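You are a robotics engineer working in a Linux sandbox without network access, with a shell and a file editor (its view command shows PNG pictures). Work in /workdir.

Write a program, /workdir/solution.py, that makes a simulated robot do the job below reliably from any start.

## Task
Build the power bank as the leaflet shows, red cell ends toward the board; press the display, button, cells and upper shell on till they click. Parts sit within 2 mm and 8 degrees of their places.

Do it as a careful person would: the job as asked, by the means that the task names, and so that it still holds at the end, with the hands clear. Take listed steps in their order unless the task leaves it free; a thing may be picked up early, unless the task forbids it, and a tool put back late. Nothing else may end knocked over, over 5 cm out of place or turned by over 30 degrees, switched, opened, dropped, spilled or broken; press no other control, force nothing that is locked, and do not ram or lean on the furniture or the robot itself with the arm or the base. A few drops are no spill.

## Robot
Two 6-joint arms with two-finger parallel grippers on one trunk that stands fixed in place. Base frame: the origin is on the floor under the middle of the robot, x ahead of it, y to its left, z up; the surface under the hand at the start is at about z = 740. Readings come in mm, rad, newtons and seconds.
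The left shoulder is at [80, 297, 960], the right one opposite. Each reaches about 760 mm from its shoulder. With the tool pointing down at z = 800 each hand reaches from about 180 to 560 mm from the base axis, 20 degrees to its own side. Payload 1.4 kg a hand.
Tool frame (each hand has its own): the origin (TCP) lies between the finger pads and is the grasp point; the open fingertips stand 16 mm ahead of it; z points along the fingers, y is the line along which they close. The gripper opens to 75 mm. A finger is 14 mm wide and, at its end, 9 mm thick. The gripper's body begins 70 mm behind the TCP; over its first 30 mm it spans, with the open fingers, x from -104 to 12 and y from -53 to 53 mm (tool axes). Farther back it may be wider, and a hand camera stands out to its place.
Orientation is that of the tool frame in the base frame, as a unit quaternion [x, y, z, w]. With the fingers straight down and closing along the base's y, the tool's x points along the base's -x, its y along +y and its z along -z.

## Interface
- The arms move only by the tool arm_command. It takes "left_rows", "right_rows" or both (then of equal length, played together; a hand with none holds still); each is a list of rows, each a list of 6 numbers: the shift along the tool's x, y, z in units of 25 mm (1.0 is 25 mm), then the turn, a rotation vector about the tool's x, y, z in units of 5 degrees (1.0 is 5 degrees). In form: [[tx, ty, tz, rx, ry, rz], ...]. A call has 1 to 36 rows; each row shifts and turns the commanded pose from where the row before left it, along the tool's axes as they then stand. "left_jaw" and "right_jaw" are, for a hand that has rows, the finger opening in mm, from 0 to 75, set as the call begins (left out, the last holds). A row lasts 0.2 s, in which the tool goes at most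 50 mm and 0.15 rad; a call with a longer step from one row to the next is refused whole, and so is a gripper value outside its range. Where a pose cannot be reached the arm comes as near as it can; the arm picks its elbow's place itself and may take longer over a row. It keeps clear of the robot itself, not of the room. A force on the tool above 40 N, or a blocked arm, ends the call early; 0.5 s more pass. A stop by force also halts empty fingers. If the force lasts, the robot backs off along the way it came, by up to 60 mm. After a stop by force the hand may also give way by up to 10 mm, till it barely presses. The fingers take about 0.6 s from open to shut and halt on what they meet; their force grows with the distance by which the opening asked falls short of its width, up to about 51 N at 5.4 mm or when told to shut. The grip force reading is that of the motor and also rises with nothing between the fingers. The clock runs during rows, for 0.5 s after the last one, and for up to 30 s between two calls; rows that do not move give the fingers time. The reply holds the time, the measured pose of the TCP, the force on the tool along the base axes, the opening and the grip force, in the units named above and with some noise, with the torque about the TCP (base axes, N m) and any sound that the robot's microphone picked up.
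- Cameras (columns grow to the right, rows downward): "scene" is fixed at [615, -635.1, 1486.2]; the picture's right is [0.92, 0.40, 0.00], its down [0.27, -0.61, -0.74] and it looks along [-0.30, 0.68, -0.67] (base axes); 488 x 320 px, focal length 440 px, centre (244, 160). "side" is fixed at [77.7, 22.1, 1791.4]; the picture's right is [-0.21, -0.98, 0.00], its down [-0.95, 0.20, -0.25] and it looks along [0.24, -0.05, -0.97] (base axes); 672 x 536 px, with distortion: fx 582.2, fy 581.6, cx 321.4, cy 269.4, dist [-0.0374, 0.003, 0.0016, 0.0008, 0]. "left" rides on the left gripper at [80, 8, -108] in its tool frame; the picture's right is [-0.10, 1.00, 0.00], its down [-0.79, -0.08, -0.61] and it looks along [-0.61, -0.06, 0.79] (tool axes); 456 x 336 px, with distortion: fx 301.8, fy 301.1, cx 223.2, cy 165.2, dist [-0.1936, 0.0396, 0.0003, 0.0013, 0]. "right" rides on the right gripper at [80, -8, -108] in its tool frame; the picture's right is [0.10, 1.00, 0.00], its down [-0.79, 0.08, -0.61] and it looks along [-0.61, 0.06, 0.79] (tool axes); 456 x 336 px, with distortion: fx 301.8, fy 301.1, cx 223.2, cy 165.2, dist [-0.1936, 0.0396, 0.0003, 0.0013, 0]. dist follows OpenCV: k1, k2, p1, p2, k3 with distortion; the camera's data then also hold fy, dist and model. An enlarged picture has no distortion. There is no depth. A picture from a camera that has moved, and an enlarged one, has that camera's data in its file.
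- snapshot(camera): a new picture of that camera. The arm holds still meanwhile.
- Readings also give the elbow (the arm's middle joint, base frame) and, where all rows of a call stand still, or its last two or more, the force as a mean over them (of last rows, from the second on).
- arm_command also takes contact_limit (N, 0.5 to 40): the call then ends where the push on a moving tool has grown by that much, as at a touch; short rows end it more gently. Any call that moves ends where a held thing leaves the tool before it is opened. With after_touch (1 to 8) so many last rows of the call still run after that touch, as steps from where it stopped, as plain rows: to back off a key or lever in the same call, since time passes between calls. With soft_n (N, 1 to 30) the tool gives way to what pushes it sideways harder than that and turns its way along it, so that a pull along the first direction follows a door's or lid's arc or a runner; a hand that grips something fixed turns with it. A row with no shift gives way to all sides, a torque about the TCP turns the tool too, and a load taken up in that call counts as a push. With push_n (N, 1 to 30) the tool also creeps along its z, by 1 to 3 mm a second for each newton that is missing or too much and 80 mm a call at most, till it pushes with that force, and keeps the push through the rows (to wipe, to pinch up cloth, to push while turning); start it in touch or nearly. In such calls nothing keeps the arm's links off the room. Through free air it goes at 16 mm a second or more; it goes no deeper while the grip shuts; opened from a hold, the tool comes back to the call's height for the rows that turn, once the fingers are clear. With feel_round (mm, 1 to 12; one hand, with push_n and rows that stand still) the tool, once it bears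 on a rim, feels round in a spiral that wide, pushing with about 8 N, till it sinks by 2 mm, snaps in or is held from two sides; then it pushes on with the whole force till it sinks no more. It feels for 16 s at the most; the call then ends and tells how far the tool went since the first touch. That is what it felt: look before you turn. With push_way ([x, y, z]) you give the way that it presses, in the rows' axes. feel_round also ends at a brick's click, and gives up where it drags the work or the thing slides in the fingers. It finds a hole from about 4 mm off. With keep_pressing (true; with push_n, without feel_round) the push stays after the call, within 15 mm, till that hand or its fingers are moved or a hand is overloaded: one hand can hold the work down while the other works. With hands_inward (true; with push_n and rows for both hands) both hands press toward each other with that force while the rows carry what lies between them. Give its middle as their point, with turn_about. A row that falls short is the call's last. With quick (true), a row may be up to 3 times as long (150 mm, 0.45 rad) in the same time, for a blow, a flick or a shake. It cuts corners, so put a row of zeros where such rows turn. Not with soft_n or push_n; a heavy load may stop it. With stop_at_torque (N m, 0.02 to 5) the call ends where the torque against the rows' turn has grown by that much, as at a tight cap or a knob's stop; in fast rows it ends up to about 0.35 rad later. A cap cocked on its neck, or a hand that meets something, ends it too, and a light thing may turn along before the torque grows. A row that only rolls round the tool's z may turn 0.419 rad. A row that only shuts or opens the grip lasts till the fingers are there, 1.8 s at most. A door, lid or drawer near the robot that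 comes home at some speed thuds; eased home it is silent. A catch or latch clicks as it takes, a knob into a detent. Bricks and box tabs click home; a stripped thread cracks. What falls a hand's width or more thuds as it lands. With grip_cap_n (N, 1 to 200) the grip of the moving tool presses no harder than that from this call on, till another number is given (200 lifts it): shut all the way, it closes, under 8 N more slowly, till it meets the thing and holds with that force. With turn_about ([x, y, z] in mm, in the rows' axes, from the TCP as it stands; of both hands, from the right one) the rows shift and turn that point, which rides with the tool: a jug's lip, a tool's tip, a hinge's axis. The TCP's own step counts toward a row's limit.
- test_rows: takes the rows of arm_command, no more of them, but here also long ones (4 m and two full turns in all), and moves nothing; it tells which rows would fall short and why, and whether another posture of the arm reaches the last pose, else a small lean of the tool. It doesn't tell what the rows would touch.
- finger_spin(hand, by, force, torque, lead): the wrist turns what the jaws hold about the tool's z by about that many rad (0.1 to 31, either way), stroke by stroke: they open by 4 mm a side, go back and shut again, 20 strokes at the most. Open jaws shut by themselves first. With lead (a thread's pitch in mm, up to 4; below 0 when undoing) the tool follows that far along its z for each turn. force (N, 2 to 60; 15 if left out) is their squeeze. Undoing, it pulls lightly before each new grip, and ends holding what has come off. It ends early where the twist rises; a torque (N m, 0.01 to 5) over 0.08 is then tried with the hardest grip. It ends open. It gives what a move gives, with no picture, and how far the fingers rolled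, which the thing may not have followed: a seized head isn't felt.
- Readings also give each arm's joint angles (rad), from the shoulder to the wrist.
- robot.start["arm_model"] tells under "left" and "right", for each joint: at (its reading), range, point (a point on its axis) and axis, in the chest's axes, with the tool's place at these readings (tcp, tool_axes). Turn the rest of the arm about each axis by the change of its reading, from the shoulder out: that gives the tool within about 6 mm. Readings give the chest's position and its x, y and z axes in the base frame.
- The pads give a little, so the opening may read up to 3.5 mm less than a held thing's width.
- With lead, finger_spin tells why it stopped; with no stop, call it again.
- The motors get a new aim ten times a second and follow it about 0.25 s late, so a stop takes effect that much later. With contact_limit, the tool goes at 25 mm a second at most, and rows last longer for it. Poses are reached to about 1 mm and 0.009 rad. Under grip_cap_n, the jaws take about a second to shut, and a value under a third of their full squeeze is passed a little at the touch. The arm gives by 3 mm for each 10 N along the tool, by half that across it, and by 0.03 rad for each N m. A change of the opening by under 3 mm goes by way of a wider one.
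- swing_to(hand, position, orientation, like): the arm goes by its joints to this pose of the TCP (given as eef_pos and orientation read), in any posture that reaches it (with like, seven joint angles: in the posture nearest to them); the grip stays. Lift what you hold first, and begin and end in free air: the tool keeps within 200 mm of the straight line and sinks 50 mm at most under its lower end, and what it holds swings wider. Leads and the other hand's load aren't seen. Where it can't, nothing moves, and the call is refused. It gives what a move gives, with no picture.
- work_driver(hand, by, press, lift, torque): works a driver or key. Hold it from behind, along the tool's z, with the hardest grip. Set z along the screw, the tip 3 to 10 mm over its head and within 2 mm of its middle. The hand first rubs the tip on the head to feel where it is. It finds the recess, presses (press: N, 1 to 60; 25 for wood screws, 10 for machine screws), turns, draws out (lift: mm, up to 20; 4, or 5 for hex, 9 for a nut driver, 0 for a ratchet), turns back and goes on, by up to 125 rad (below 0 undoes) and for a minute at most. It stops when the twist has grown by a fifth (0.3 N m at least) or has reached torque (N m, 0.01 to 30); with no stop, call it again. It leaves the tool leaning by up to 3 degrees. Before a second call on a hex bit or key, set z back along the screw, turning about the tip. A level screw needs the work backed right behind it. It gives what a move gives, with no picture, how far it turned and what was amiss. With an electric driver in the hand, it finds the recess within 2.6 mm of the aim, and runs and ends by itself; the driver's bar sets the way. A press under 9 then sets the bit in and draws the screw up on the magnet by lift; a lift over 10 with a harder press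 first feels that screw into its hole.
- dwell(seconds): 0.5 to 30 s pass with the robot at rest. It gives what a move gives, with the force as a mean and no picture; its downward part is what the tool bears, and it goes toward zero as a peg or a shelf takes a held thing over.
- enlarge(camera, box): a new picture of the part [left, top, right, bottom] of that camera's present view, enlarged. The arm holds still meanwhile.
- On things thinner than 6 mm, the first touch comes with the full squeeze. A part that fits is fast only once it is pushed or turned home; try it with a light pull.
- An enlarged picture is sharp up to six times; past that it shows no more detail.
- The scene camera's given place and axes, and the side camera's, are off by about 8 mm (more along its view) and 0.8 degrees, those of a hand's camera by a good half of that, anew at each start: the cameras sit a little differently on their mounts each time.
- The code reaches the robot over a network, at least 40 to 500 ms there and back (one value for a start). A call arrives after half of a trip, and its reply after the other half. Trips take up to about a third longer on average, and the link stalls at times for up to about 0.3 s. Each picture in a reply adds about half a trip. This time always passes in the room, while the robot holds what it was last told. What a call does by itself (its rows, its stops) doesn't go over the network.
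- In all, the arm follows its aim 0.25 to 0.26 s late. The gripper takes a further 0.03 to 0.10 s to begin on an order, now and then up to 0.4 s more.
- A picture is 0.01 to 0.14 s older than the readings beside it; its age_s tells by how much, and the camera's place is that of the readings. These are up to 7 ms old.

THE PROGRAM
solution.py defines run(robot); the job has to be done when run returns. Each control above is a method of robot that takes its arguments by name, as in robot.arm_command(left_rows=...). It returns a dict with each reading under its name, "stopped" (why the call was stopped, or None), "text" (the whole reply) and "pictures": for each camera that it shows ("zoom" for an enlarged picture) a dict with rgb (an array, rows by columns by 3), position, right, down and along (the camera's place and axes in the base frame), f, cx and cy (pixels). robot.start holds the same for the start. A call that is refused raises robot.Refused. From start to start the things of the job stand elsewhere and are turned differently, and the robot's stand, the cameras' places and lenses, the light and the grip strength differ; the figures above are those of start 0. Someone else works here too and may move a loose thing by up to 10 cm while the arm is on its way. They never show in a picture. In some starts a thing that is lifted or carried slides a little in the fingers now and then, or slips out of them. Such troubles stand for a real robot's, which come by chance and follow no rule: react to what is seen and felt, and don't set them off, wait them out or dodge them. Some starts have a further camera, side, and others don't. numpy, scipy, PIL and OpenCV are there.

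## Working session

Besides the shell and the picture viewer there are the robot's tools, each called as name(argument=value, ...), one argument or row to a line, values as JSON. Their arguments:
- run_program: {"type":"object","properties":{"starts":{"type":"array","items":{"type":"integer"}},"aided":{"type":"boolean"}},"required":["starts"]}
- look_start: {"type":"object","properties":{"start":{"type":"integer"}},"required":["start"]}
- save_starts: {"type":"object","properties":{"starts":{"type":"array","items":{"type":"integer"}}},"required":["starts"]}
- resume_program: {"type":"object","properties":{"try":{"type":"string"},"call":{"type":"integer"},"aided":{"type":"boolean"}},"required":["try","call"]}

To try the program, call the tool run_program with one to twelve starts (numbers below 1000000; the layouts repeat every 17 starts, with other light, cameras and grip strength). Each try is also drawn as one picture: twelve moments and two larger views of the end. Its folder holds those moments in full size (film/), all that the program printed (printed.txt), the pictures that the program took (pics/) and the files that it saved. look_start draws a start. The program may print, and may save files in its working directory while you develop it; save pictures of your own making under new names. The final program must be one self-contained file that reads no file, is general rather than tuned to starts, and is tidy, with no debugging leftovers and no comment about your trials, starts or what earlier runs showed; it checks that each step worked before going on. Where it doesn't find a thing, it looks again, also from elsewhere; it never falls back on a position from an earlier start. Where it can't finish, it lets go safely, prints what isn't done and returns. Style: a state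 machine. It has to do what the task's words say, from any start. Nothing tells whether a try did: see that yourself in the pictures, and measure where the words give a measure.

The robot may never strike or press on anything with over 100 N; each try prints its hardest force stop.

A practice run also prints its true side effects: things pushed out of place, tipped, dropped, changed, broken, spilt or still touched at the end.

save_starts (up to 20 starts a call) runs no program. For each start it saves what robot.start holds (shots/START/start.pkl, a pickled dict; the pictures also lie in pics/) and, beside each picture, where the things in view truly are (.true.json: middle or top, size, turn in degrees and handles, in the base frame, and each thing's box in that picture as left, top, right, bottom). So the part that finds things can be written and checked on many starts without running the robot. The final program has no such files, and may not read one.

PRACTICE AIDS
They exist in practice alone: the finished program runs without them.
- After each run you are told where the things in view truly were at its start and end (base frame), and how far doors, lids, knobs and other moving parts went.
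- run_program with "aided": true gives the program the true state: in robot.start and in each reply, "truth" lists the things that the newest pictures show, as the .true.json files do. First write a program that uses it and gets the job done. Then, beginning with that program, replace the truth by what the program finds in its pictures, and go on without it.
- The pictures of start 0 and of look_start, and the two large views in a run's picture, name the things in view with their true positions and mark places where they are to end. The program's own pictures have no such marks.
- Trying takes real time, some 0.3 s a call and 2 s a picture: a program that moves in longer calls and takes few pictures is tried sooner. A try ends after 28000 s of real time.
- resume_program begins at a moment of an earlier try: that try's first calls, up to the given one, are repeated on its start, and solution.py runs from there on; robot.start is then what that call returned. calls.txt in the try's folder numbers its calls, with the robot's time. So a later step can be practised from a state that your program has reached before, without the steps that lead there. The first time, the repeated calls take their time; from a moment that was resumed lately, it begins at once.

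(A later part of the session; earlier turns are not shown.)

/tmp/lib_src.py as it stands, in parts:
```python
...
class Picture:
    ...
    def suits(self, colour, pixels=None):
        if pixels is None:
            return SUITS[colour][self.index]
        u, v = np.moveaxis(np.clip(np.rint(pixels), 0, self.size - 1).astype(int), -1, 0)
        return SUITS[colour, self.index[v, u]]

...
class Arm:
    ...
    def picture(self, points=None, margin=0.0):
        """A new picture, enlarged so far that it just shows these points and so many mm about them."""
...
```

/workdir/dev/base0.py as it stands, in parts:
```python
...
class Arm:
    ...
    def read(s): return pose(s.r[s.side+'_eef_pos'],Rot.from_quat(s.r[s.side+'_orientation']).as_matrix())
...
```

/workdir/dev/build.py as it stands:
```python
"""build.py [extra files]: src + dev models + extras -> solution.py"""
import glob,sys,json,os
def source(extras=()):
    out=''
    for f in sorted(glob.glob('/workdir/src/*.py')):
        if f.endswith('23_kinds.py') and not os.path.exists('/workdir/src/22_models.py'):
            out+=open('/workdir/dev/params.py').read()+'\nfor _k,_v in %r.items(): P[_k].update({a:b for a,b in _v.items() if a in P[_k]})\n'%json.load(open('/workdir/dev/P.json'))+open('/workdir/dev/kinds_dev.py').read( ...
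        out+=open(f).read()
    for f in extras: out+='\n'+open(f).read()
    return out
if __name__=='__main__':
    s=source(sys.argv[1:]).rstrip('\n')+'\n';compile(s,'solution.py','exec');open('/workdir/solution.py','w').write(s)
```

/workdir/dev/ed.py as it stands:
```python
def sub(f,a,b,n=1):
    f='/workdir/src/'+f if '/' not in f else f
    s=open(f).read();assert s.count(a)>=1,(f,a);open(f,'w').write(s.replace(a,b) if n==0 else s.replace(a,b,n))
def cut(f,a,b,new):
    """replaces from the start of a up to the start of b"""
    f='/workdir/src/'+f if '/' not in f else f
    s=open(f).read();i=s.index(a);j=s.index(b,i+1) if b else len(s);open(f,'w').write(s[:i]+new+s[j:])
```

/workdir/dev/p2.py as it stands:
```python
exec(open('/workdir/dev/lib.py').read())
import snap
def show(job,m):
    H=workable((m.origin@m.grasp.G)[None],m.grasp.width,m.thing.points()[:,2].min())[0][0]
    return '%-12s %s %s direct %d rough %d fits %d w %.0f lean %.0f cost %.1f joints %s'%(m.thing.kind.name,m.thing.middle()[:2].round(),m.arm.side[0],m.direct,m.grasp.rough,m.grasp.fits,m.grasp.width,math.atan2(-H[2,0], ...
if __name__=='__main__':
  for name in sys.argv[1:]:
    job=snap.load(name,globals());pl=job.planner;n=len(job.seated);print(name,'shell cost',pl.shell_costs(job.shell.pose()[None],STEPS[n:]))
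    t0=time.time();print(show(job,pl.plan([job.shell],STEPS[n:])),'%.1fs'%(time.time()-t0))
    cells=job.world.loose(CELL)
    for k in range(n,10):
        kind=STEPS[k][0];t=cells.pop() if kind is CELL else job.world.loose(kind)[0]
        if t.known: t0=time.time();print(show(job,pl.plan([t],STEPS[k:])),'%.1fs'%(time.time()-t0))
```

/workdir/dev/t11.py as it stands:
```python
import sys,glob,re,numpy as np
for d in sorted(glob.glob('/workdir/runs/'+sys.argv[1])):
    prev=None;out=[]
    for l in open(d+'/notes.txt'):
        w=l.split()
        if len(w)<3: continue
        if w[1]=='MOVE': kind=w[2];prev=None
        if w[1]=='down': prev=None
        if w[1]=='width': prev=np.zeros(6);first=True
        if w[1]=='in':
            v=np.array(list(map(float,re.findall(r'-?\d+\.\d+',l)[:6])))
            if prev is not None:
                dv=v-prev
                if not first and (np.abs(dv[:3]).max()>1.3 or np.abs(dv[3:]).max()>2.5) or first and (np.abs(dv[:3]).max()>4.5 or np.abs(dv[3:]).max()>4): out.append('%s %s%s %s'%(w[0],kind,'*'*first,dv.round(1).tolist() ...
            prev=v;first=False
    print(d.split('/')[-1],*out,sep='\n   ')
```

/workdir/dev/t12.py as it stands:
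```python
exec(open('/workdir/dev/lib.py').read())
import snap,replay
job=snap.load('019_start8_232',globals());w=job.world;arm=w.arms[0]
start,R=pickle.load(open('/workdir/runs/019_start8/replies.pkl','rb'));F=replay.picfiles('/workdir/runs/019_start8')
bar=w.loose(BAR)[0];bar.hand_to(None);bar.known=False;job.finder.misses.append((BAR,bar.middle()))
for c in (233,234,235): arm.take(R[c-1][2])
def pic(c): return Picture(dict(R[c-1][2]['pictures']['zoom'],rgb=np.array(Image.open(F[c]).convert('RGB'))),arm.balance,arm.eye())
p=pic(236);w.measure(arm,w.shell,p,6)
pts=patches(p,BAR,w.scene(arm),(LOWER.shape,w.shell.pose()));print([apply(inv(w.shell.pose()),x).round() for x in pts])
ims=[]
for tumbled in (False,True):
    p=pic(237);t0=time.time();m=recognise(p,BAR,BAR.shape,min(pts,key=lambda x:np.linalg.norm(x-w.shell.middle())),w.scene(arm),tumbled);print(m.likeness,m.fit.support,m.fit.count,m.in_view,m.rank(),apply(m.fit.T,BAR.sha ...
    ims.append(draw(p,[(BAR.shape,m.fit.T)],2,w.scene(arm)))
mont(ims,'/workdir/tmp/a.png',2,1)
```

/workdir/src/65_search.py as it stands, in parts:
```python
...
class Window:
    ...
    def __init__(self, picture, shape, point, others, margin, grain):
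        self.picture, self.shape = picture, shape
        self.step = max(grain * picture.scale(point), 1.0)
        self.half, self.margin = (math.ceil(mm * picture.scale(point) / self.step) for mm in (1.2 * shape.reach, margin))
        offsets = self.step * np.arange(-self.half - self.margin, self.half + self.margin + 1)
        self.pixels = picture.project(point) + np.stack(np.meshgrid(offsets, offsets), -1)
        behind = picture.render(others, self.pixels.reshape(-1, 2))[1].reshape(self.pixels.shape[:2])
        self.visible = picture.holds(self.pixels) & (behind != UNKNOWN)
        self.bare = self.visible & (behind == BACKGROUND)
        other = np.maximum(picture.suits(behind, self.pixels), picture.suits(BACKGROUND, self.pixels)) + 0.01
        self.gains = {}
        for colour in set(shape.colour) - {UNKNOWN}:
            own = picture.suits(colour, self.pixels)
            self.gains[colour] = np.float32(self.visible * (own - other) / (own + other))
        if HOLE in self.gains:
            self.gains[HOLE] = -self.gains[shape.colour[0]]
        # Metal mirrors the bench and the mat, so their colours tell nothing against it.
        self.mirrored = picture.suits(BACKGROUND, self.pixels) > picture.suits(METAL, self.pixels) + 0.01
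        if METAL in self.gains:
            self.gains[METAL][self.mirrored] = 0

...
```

View /workdir/tmp/a.png

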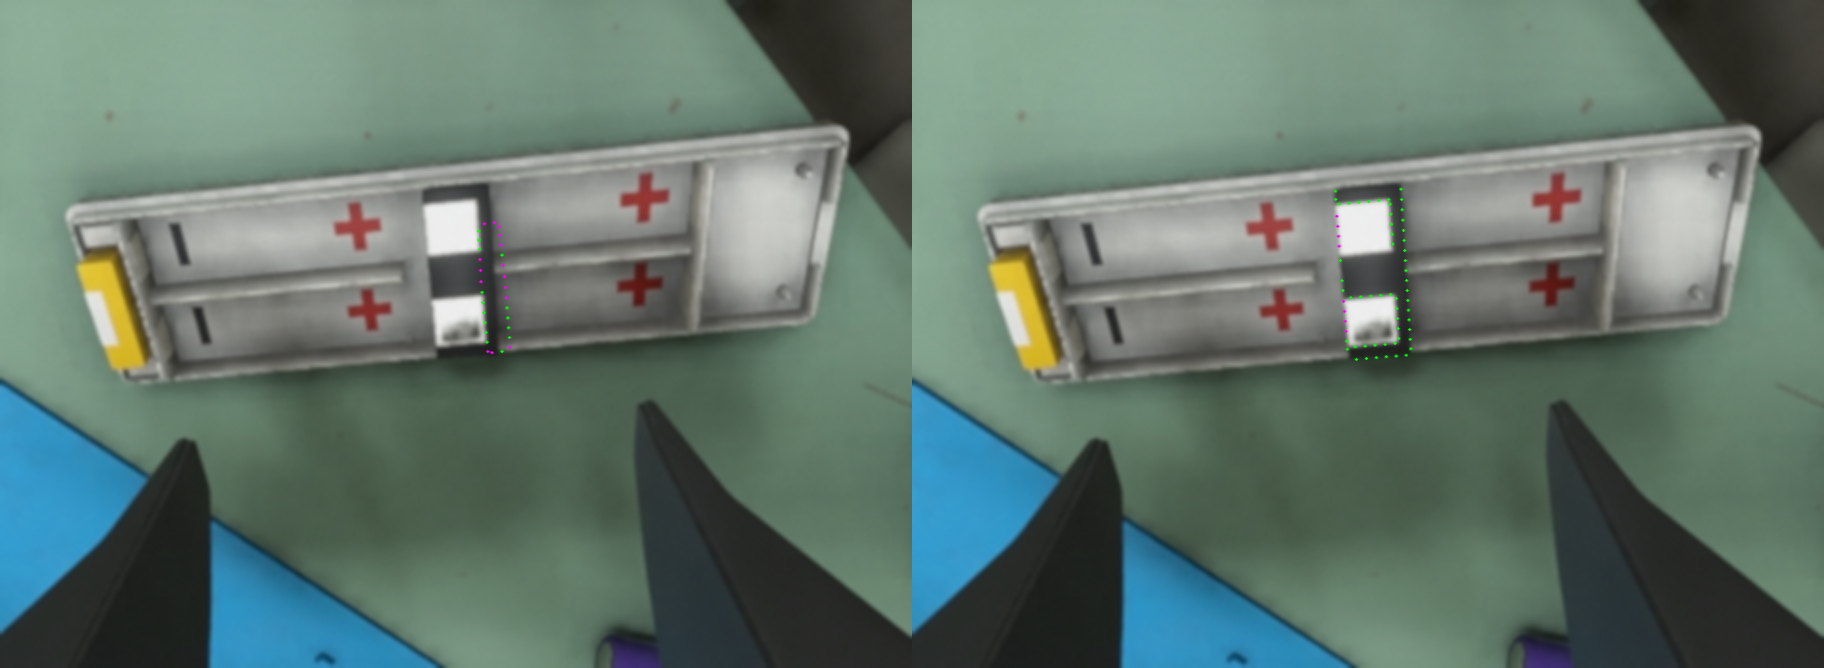

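```bash
cd /workdir && python3 - <<'EOF'
exec(open('/workdir/dev/ed.py').read())
S='65_search.py'
sub(S,'''        # Metal mirrors the bench and the mat, so their colours tell nothing against it.
        self.mirrored = picture.suits(BACKGROUND, self.pixels) > picture.suits(METAL, self.pixels) + 0.01
''','''        # Metal mirrors what is about it, so those colours tell nothing against it.
        self.mirrored = other > picture.suits(METAL, self.pixels) + 0.02
''')
sub(S,"        self.bare = self.visible & (behind == BACKGROUND)\n","")
EOF
grep -n "\.bare" src/*; rm -f tmp/*; python3 dev/t12.py; python3 dev/build.py dev/hooks.py
```

```text
[array([ 4., -5.,  7.]), array([222., -93.,  -1.]), array([-287., -149.,    1.]), array([ 9., 19.,  7.]), array([142., -25.,  -1.]), array([206., -84.,  -1.]), array([ 250., -155.,   -1.])]
0.39187295928256205 0.8333333333333334 50 0.9996432393863718 0.808704500328726 [278.99   5.99 753.79] [-0.99  0.15  0.01] 0.4891066551208496
0.49370935120558374 0.8 44 0.9996396396396396 0.8907476748647954 [279.74   7.16 750.84] [-0.93  0.37 -0.1 ] 3.100208282470703
```

run_program(
  starts=[55,57,58,66,67,59,61,63,64,53],
)

```text
start 55: the program ran to its end; ended at 742 s after 374 calls; force stops 0; side effects: pb display is still touched; picture: runs/021_start55/film.png
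truly, at the start (base frame, mm): white lower shell middle [429.0, 41.0, 747.0], turned -131.0 degrees; black contact bar middle [477.0, -11.0, 751.0], turned 106.0 degrees; yellow torch module middle [300.0, -179.0, 748.0], turned 48.0 degrees; green charger board middle [458.0, -85.0, 747.0], turned -76.0 degrees; blue charge display middle [649.0, -68.0, 747.0], turned 169.0 degrees; red button cap middle [360.0, -63.0, 748.0], turned 35.0 degrees; purple cell middle [503.0, 203.0, 749.0], turned 100.0 degrees; purple cell middle [700.0, 50.0, 752.0], turned 51.0 degrees; purple cell middle [588.0, -96.0, 752.0], turned -108.0 degrees; purple cell middle [273.0, -24.0, 749.0], turned 87.0 degrees; grey upper shell middle [657.0, 209.0, 748.0], turned 147.0 degrees; red banana plug middle [213.0, -324.0, 745.0], turned -135.0 degrees; red test lead middle [113.0, -269.0, 743.0]; red banana plug middle [168.0, -369.0, 745.0], turned -135.0 degrees; leaflet middle [721.0, -208.0, 873.0], turned -129.0 degrees
truly, at the end (base frame, mm): white lower shell middle [429.0, 42.0, 747.0], turned -131.0 degrees; black contact bar middle [436.0, 49.0, 750.0], turned -131.0 degrees; yellow torch module middle [485.0, 106.0, 751.0], turned -131.0 degrees; green charger board middle [379.0, -16.0, 749.0], turned -130.0 degrees; blue charge display middle [256.0, -271.0, 859.0], turned 153.0 degrees; red button cap middle [360.0, -63.0, 748.0], turned 35.0 degrees; purple cell middle [503.0, 203.0, 749.0], turned 100.0 degrees; purple cell middle [700.0, 50.0, 752.0], turned 51.0 degrees; purple cell middle [588.0, -96.0, 752.0], turned -108.0 degrees; purple cell middle [273.0, -24.0, 749.0], turned 87.0 degrees; grey upper shell middle [657.0, 209.0, 748.0], turned 147.0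 degrees; red banana plug middle [213.0, -324.0, 745.0], turned -135.0 degrees; red banana plug middle [168.0, -369.0, 745.0], turned -135.0 degrees; red test lead middle [113.0, -269.0, 743.0]
Interrupted: the right arm was stopped: out of reach
Interrupted: it found no way there; nothing moved
Interrupted: it found no way there; nothing moved
Interrupted: it found no way there; nothing moved
Interrupted: the right arm finds no way
Interrupted: the right arm finds no way
Interrupted: it found no way there; nothing moved
Interrupted: the right arm finds no way
Interrupted: it found no way there; nothing moved
Interrupted: it found no way there; nothing moved
Interrupted: the right arm finds no way
Interrupted: it found no way there; nothing moved
Interrupted: it found no way there; nothing moved
Interrupted: it found no way there; nothing moved
Interrupted: it found no way there; nothing moved
Interrupted: it found no way there; nothing moved
Interrupted: it found no way there; nothing moved
Not done, as the arms are stopped again and again. Still to be fitted: display, button, cell, cell, cell, cell, upper shell.

start 57: the program ran to its end; ended at 1872 s after 769 calls; force stops 0; side effects: none; picture: runs/021_start57/film.png
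truly, at the start (base frame, mm): white lower shell middle [436.0, 67.0, 747.0], turned 90.0 degrees; black contact bar middle [701.0, 23.0, 750.0], turned -71.0 degrees; yellow torch module middle [703.0, 143.0, 748.0], turned -48.0 degrees; green charger board middle [524.0, -189.0, 744.0], turned 149.0 degrees; blue charge display middle [498.0, -98.0, 747.0], turned 129.0 degrees; red button cap middle [604.0, 210.0, 751.0], turned 13.0 degrees; purple cell middle [478.0, 252.0, 749.0], turned -17.0 degrees; purple cell middle [638.0, -42.0, 752.0], turned -57.0 degrees; purple cell middle [670.0, 230.0, 752.0], turned -51.0 degrees; purple cell middle [522.0, 68.0, 751.0], turned 47.0 degrees; grey upper shell middle [513.0, 384.0, 748.0], turned 34.0 degrees; red test lead middle [470.0, -360.0, 743.0]; red banana plug middle [580.0, -392.0, 745.0], turned -90.0 degrees; black banana plug middle [580.0, -458.0, 745.0], turned -90.0 degrees; red banana plug middle [580.0, -328.0, 745.0], turned -90.0 degrees
truly, at the end (base frame, mm): white lower shell middle [447.0, 74.0, 747.0], turned 88.0 degrees; black contact bar middle [447.0, 64.0, 750.0], turned 89.0 degrees; yellow torch module middle [445.0, -12.0, 751.0], turned 88.0 degrees; green charger board middle [449.0, 150.0, 749.0], turned 88.0 degrees; blue charge display middle [456.0, 142.0, 754.0], turned -90.0 degrees; red button cap middle [436.0, 143.0, 757.0], turned 41.0 degrees; purple cell middle [434.0, 29.0, 752.0], turned 88.0 degrees; purple cell middle [459.0, 100.0, 752.0], turned 88.0 degrees; purple cell middle [436.0, 100.0, 752.0], turned 89.0 degrees; purple cell middle [457.0, 28.0, 752.0], turned 88.0 degrees; grey upper shell middle [447.0, 74.0, 755.0], turned 88.0 degrees
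The power bank is built.

start 58: the program ran to its end; ended at 508 s after 292 calls; force stops 0; side effects: pb torch on the floor; picture: runs/021_start58/film.png
truly, at the start (base frame, mm): white lower shell middle [465.0, 50.0, 747.0], turned 136.0 degrees; black contact bar middle [347.0, -94.0, 748.0], turned -102.0 degrees; yellow torch module middle [321.0, -12.0, 748.0], turned 81.0 degrees; green charger board middle [383.0, 15.0, 744.0], turned -40.0 degrees; blue charge display middle [383.0, -263.0, 750.0], turned 126.0 degrees; red button cap middle [349.0, -393.0, 748.0], turned -60.0 degrees; purple cell middle [566.0, 40.0, 751.0], turned 119.0 degrees; purple cell middle [285.0, -176.0, 749.0], turned -12.0 degrees; purple cell middle [500.0, -141.0, 752.0], turned -65.0 degrees; purple cell middle [698.0, 142.0, 749.0], turned -49.0 degrees; grey upper shell middle [555.0, 165.0, 748.0], turned 43.0 degrees; red banana plug middle [213.0, -394.0, 745.0], turned -135.0 degrees; red test lead middle [113.0, -340.0, 743.0]; red banana plug middle [168.0, -440.0, 745.0], turned -135.0 degrees; leaflet middle [759.0, -259.0, 873.0], turned -148.0 degrees
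truly, at the end (base frame, mm): white lower shell middle [465.0, 50.0, 747.0], turned 136.0 degrees; black contact bar middle [347.0, -94.0, 748.0], turned -102.0 degrees; yellow torch module middle [393.0, 123.0, 4.0], turned 137.0 degrees; green charger board middle [383.0, 15.0, 744.0], turned -40.0 degrees; blue charge display middle [383.0, -263.0, 750.0], turned 126.0 degrees; red button cap middle [349.0, -393.0, 748.0], turned -60.0 degrees; purple cell middle [566.0, 40.0, 751.0], turned 119.0 degrees; purple cell middle [285.0, -176.0, 749.0], turned -12.0 degrees; purple cell middle [500.0, -141.0, 752.0], turned -65.0 degrees; purple cell middle [698.0, 142.0, 749.0], turned -49.0 degrees; grey upper shell middle [555.0, 165.0, 748.0], turned 43.0 degrees; red banana plug middle [213.0, -394.0, 745.0], turned -135.0 degrees
Not done, as the torch was not found. Still to be fitted: torch, contact bar, board, display, button, cell, cell, cell, cell, upper shell.

start 66: the program ran to its end; ended at 1075 s after 562 calls; force stops 0; side effects: pb button on the floor; picture: runs/021_start66/film.png
truly, at the start (base frame, mm): white lower shell middle [491.0, 150.0, 747.0], turned 85.0 degrees; black contact bar middle [704.0, -41.0, 750.0], turned -45.0 degrees; yellow torch module middle [489.0, 2.0, 748.0], turned -134.0 degrees; green charger board middle [606.0, 48.0, 747.0], turned -80.0 degrees; blue charge display middle [595.0, 142.0, 750.0], turned 130.0 degrees; red button cap middle [639.0, 110.0, 751.0], turned -109.0 degrees; purple cell middle [547.0, 432.0, 749.0], turned -97.0 degrees; purple cell middle [503.0, -78.0, 749.0], turned -13.0 degrees; purple cell middle [393.0, 276.0, 749.0], turned 41.0 degrees;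 purple cell middle [409.0, 191.0, 749.0], turned 74.0 degrees; grey upper shell middle [412.0, 424.0, 748.0], turned 118.0 degrees; red test lead middle [470.0, -310.0, 743.0]; red banana plug middle [579.0, -342.0, 745.0], turned -90.0 degrees; black banana plug middle [580.0, -408.0, 745.0], turned -90.0 degrees; red banana plug middle [579.0, -278.0, 745.0], turned -90.0 degrees
truly, at the end (base frame, mm): white lower shell middle [490.0, 149.0, 747.0], turned 85.0 degrees; black contact bar middle [490.0, 140.0, 750.0], turned -95.0 degrees; yellow torch module middle [482.0, 64.0, 751.0], turned 85.0 degrees; green charger board middle [498.0, 225.0, 749.0], turned 85.0 degrees; blue charge display middle [504.0, 217.0, 754.0], turned -95.0 degrees; red button cap middle [339.0, 213.0, 8.0], turned -79.0 degrees; purple cell middle [547.0, 432.0, 749.0], turned -97.0 degrees; purple cell middle [503.0, -78.0, 749.0], turned -13.0 degrees; purple cell middle [390.0, 279.0, 749.0], turned 41.0 degrees; purple cell middle [409.0, 191.0, 749.0], turned 74.0 degrees; grey upper shell middle [412.0, 424.0, 748.0], turned 118.0 degrees
Not done, as the button was not found. Still to be fitted: button, cell, cell, cell, cell, upper shell.

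start 67: the program ran to its end; ended at 1907 s after 791 calls; force stops 0; side effects: none; picture: runs/021_start67/film.png
truly, at the start (base frame, mm): white lower shell middle [275.0, -23.0, 747.0], turned -101.0 degrees; black contact bar middle [421.0, -160.0, 742.0], turned 79.0 degrees; yellow torch module middle [203.0, 141.0, 748.0], turned 102.0 degrees; green charger board middle [533.0, 82.0, 744.0], turned -164.0 degrees; blue charge display middle [494.0, 185.0, 749.0], turned -108.0 degrees; red button cap middle [249.0, 158.0, 748.0], turned -49.0 degrees; purple cell middle [462.0, 87.0, 752.0], turned 79.0 degrees; purple cell middle [305.0, -156.0, 749.0], turned -165.0 degrees; purple cell middle [273.0, 145.0, 749.0], turned 107.0 degrees; purple cell middle [484.0, -199.0, 749.0], turned 2.0 degrees; grey upper shell middle [301.0, 327.0, 748.0], turned 44.0 degrees; red test lead middle [270.0, -360.0, 743.0]; red banana plug middle [379.0, -392.0, 745.0], turned -90.0 degrees; red banana plug middle [379.0, -328.0, 745.0], turned -90.0 degrees; black banana plug middle [380.0, -458.0, 745.0], turned -90.0 degrees
truly, at the end (base frame, mm): white lower shell middle [275.0, -31.0, 747.0], turned -101.0 degrees; black contact bar middle [277.0, -21.0, 750.0], turned 79.0 degrees; yellow torch module middle [292.0, 54.0, 751.0], turned -101.0 degrees; green charger board middle [259.0, -106.0, 749.0], turned -101.0 degrees; blue charge display middle [254.0, -97.0, 754.0], turned -101.0 degrees; red button cap middle [274.0, -101.0, 757.0], turned 31.0 degrees; purple cell middle [259.0, -55.0, 752.0], turned -101.0 degrees; purple cell middle [295.0, 11.0, 752.0], turned -101.0 degrees; purple cell middle [273.0, 16.0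, 752.0], turned -102.0 degrees; purple cell middle [281.0, -59.0, 752.0], turned -101.0 degrees; grey upper shell middle [275.0, -31.0, 755.0], turned -101.0 degrees; red banana plug middle [379.0, -328.0, 745.0], turned -90.0 degrees; red test lead middle [270.0, -360.0, 743.0]; red banana plug middle [379.0, -392.0, 745.0], turned -90.0 degrees; black banana plug middle [380.0, -458.0, 745.0], turned -90.0 degrees
Interrupted: the right arm was stopped: stopped in row 10 (right hand): the held thing left the tool; the commanded pose is now the measured one
The power bank is built.

start 59: the program ran to its end; ended at 1762 s after 672 calls; force stops 0; side effects: none; picture: runs/021_start59/film.png
truly, at the start (base frame, mm): white lower shell middle [281.0, 8.0, 747.0], turned 138.0 degrees; black contact bar middle [430.0, 59.0, 751.0], turned -163.0 degrees; yellow torch module middle [487.0, 1.0, 751.0], turned -129.0 degrees; green charger board middle [275.0, -132.0, 744.0], turned 92.0 degrees; blue charge display middle [549.0, -37.0, 749.0], turned 136.0 degrees; red button cap middle [548.0, 22.0, 744.0], turned 92.0 degrees; purple cell middle [328.0, 174.0, 749.0], turned 116.0 degrees; purple cell middle [224.0, 181.0, 749.0], turned 68.0 degrees; purple cell middle [528.0, 177.0, 752.0], turned 120.0 degrees; purple cell middle [457.0, 354.0, 749.0], turned 80.0 degrees; grey upper shell middle [322.0, 347.0, 748.0], turned 146.0 degrees; red test lead middle [320.0, -410.0, 743.0]; red banana plug middle [430.0, -378.0, 745.0], turned -90.0 degrees; red banana plug middle [430.0, -442.0, 745.0], turned -90.0 degrees; black banana plug middle [430.0, -508.0, 745.0], turned -90.0 degrees
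truly, at the end (base frame, mm): white lower shell middle [286.0, 18.0, 747.0], turned 138.0 degrees; black contact bar middle [293.0, 12.0, 750.0], turned 138.0 degrees; yellow torch module middle [349.0, -40.0, 751.0], turned 138.0 degrees; green charger board middle [230.0, 69.0, 749.0], turned 138.0 degrees; blue charge display middle [241.0, 70.0, 754.0], turned -43.0 degrees; red button cap middle [227.0, 55.0, 757.0], turned -28.0 degrees; purple cell middle [327.0, -5.0, 752.0], turned 137.0 degrees; purple cell middle [259.0, 28.0, 752.0], turned 138.0 degrees; purple cell middle [274.0, 44.0, 752.0], turned 138.0 degrees; purple cell middle [312.0, -21.0, 752.0], turned 137.0 degrees; grey upper shell middle [286.0, 18.0, 755.0], turned 138.0 degrees; red test lead middle [320.0, -410.0, 743.0]; red banana plug middle [430.0, -378.0, 745.0], turned -90.0 degrees
Interrupted: the left arm was stopped: out of reach
The power bank is built.

start 61: the program ran to its end; ended at 391 s after 393 calls; force stops 0; side effects: none; picture: runs/021_start61/film.png
truly, at the start (base frame, mm): white lower shell middle [339.0, -6.0, 747.0], turned -1.0 degrees; black contact bar middle [548.0, 92.0, 751.0], turned -178.0 degrees; yellow torch module middle [405.0, 158.0, 748.0], turned -10.0 degrees; green charger board middle [322.0, 67.0, 744.0], turned 76.0 degrees; blue charge display middle [349.0, -78.0, 747.0], turned -58.0 degrees; red button cap middle [513.0, 39.0, 751.0], turned -163.0 degrees; purple cell middle [290.0, 291.0, 749.0], turned -73.0 degrees; purple cell middle [463.0, 313.0, 749.0], turned -28.0 degrees; purple cell middle [333.0, 171.0, 749.0], turned -75.0 degrees; purple cell middle [447.0, -182.0, 752.0], turned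 -6.0 degrees; grey upper shell middle [353.0, 340.0, 748.0], turned 88.0 degrees; red test lead middle [370.0, -410.0, 743.0]; red banana plug middle [479.0, -378.0, 745.0], turned -90.0 degrees; red banana plug middle [479.0, -442.0, 745.0], turned -90.0 degrees
truly, at the end (base frame, mm): white lower shell middle [339.0, -6.0, 747.0], turned -1.0 degrees; black contact bar middle [548.0, 92.0, 751.0], turned -178.0 degrees; yellow torch module middle [405.0, 158.0, 748.0], turned -10.0 degrees; green charger board middle [322.0, 67.0, 744.0], turned 76.0 degrees; blue charge display middle [349.0, -78.0, 747.0], turned -58.0 degrees; red button cap middle [513.0, 39.0, 751.0], turned -163.0 degrees; purple cell middle [290.0, 291.0, 749.0], turned -73.0 degrees; purple cell middle [463.0, 313.0, 749.0], turned -28.0 degrees; purple cell middle [333.0, 171.0, 749.0], turned -75.0 degrees; purple cell middle [447.0, -182.0, 752.0], turned -6.0 degrees; grey upper shell middle [353.0, 340.0, 748.0], turned 88.0 degrees; red test lead middle [370.0, -410.0, 743.0]
Not done, as the lower shell was not found. Still to be fitted: torch, contact bar, board, display, button, cell, cell, cell, cell, upper shell.

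start 63: the program ran to its end; ended at 1473 s after 582 calls; force stops 0; side effects: none; picture: runs/021_start63/film.png
truly, at the start (base frame, mm): white lower shell middle [295.0, -72.0, 747.0], turned -94.0 degrees; black contact bar middle [446.0, 87.0, 748.0], turned 125.0 degrees; yellow torch module middle [493.0, 111.0, 748.0], turned 20.0 degrees; green charger board middle [317.0, -237.0, 744.0], turned -103.0 degrees; blue charge display middle [394.0, -321.0, 747.0], turned -167.0 degrees; red button cap middle [593.0, 26.0, 751.0], turned 90.0 degrees; purple cell middle [499.0, -112.0, 752.0], turned 122.0 degrees; purple cell middle [600.0, -72.0, 752.0], turned -11.0 degrees; purple cell middle [492.0, 211.0, 749.0], turned 13.0 degrees; purple cell middle [565.0, -147.0, 749.0], turned 49.0 degrees; grey upper shell middle [614.0, 190.0, 748.0], turned -143.0 degrees; red banana plug middle [213.0, -324.0, 745.0], turned -135.0 degrees; red test lead middle [113.0, -269.0, 743.0]; red banana plug middle [168.0, -369.0, 745.0], turned -135.0 degrees
truly, at the end (base frame, mm): white lower shell middle [295.0, -74.0, 747.0], turned -94.0 degrees; black contact bar middle [296.0, -64.0, 750.0], turned 86.0 degrees; yellow torch module middle [301.0, 12.0, 751.0], turned -94.0 degrees; green charger board middle [288.0, -150.0, 749.0], turned -94.0 degrees; blue charge display middle [282.0, -142.0, 754.0], turned 86.0 degrees; red button cap middle [302.0, -144.0, 757.0], turned -167.0 degrees; purple cell middle [309.0, -30.0, 752.0], turned -94.0 degrees; purple cell middle [304.0, -101.0, 752.0], turned -94.0 degrees; purple cell middle [287.0, -28.0, 752.0], turned -94.0 degrees; purple cell middle [282.0, -99.0, 752.0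], turned -94.0 degrees; grey upper shell middle [295.0, -74.0, 755.0], turned -94.0 degrees; red banana plug middle [213.0, -324.0, 745.0], turned -135.0 degrees; red banana plug middle [168.0, -369.0, 745.0], turned -135.0 degrees
The power bank is built.

start 64: the program ran to its end; ended at 1982 s after 895 calls; force stops 0; side effects: none; picture: runs/021_start64/film.png
truly, at the start (base frame, mm): white lower shell middle [328.0, -134.0, 747.0], turned -136.0 degrees; black contact bar middle [263.0, -94.0, 748.0], turned 160.0 degrees; yellow torch module middle [478.0, -199.0, 751.0], turned 49.0 degrees; green charger board middle [225.0, -345.0, 744.0], turned -104.0 degrees; blue charge display middle [450.0, -160.0, 750.0], turned -73.0 degrees; red button cap middle [589.0, -104.0, 751.0], turned 24.0 degrees; purple cell middle [508.0, -27.0, 751.0], turned 172.0 degrees; purple cell middle [202.0, -213.0, 749.0], turned -127.0 degrees; purple cell middle [383.0, 34.0, 749.0], turned 139.0 degrees; purple cell middle [288.0, -220.0, 749.0], turned 44.0 degrees; grey upper shell middle [581.0, 121.0, 748.0], turned 14.0 degrees; leaflet middle [593.0, -398.0, 873.0], turned -150.0 degrees
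truly, at the end (base frame, mm): white lower shell middle [336.0, -125.0, 747.0], turned -136.0 degrees; black contact bar middle [343.0, -118.0, 750.0], turned 43.0 degrees; yellow torch module middle [398.0, -66.0, 751.0], turned -136.0 degrees; green charger board middle [281.0, -178.0, 749.0], turned -137.0 degrees; blue charge display middle [282.0, -168.0, 754.0], turned -136.0 degrees; red button cap middle [295.0, -182.0, 757.0], turned -172.0 degrees; purple cell middle [377.0, -102.0, 752.0], turned -136.0 degrees; purple cell middle [202.0, -213.0, 749.0], turned -127.0 degrees; purple cell middle [362.0, -86.0, 752.0], turned -136.0 degrees; purple cell middle [309.0, -135.0, 752.0], turned -137.0 degrees; grey upper shell middle [581.0, 121.0, 748.0], turned 14.0 degrees; leaflet middle [593.0, -398.0, 873.0], turned -150.0 degrees
Interrupted: the right arm was stopped: out of reach
Interrupted: it found no way there; nothing moved
Interrupted: it found no way there; nothing moved
Not done, as the cell was not found. Still to be fitted: cell, upper shell.

start 53: the program ran to its end; ended at 1563 s after 669 calls; force stops 0; side effects: none; picture: runs/021_start53/film.png
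truly, at the start (base frame, mm): white lower shell middle [315.0, 25.0, 747.0], turned -90.0 degrees; black contact bar middle [371.0, -212.0, 748.0], turned -145.0 degrees; yellow torch module middle [345.0, -143.0, 748.0], turned 169.0 degrees; green charger board middle [487.0, -149.0, 747.0], turned 101.0 degrees; blue charge display middle [509.0, 67.0, 750.0], turned -28.0 degrees; red button cap middle [574.0, -143.0, 748.0], turned 50.0 degrees; purple cell middle [388.0, 109.0, 752.0], turned 2.0 degrees; purple cell middle [486.0, -68.0, 752.0], turned -109.0 degrees; purple cell middle [361.0, -18.0, 749.0], turned -110.0 degrees; purple cell middle [264.0, -138.0, 749.0], turned -56.0 degrees; grey upper shell middle [284.0, 285.0, 748.0], turned -68.0 degrees; red test lead middle [320.0, -410.0, 743.0]; red banana plug middle [429.0, -442.0, 745.0], turned -90.0 degrees; red banana plug middle [429.0, -378.0, 745.0], turned -90.0 degrees; black banana plug middle [430.0, -508.0, 745.0], turned -90.0 degrees
truly, at the end (base frame, mm): white lower shell middle [315.0, 22.0, 747.0], turned -89.0 degrees; black contact bar middle [314.0, 32.0, 750.0], turned -89.0 degrees; yellow torch module middle [313.0, 108.0, 751.0], turned -89.0 degrees; green charger board middle [315.0, -54.0, 749.0], turned -89.0 degrees; blue charge display middle [308.0, -47.0, 754.0], turned 91.0 degrees; red button cap middle [328.0, -47.0, 757.0], turned -164.0 degrees; purple cell middle [325.0, 68.0, 752.0], turned -89.0 degrees; purple cell middle [303.0, 67.0, 752.0], turned -89.0 degrees; purple cell middle [326.0, -4.0, 752.0], turned -89.0 degrees; purple cell middle [304.0, -4.0, 752.0], turned -89.0 degrees; grey upper shell middle [315.0, 22.0, 755.0], turned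 -89.0 degrees; red test lead middle [320.0, -410.0, 743.0]; red banana plug middle [429.0, -378.0, 745.0], turned -90.0 degrees
Interrupted: the right arm was stopped: stopped in row 7 (right hand): the held thing left the tool; the commanded pose is now the measured one
The power bank is built.
```

```bash
cd /workdir && wc -l src/* && ls runs | tail -15
```

```text
    93 src/10_geom.py
    96 src/20_shapes.py
   102 src/23_kinds.py
    36 src/25_palette.py
   239 src/30_vision.py
    74 src/40_belief.py
   228 src/50_arm.py
   188 src/60_world.py
   239 src/65_search.py
   137 src/70_room.py
   214 src/80_plan.py
   376 src/90_job.py
  2022 total
019_start5
019_start6
019_start7
019_start8
020_start15
021_start53
021_start55
021_start57
021_start58
021_start59
021_start61
021_start63
021_start64
021_start66
021_start67
```

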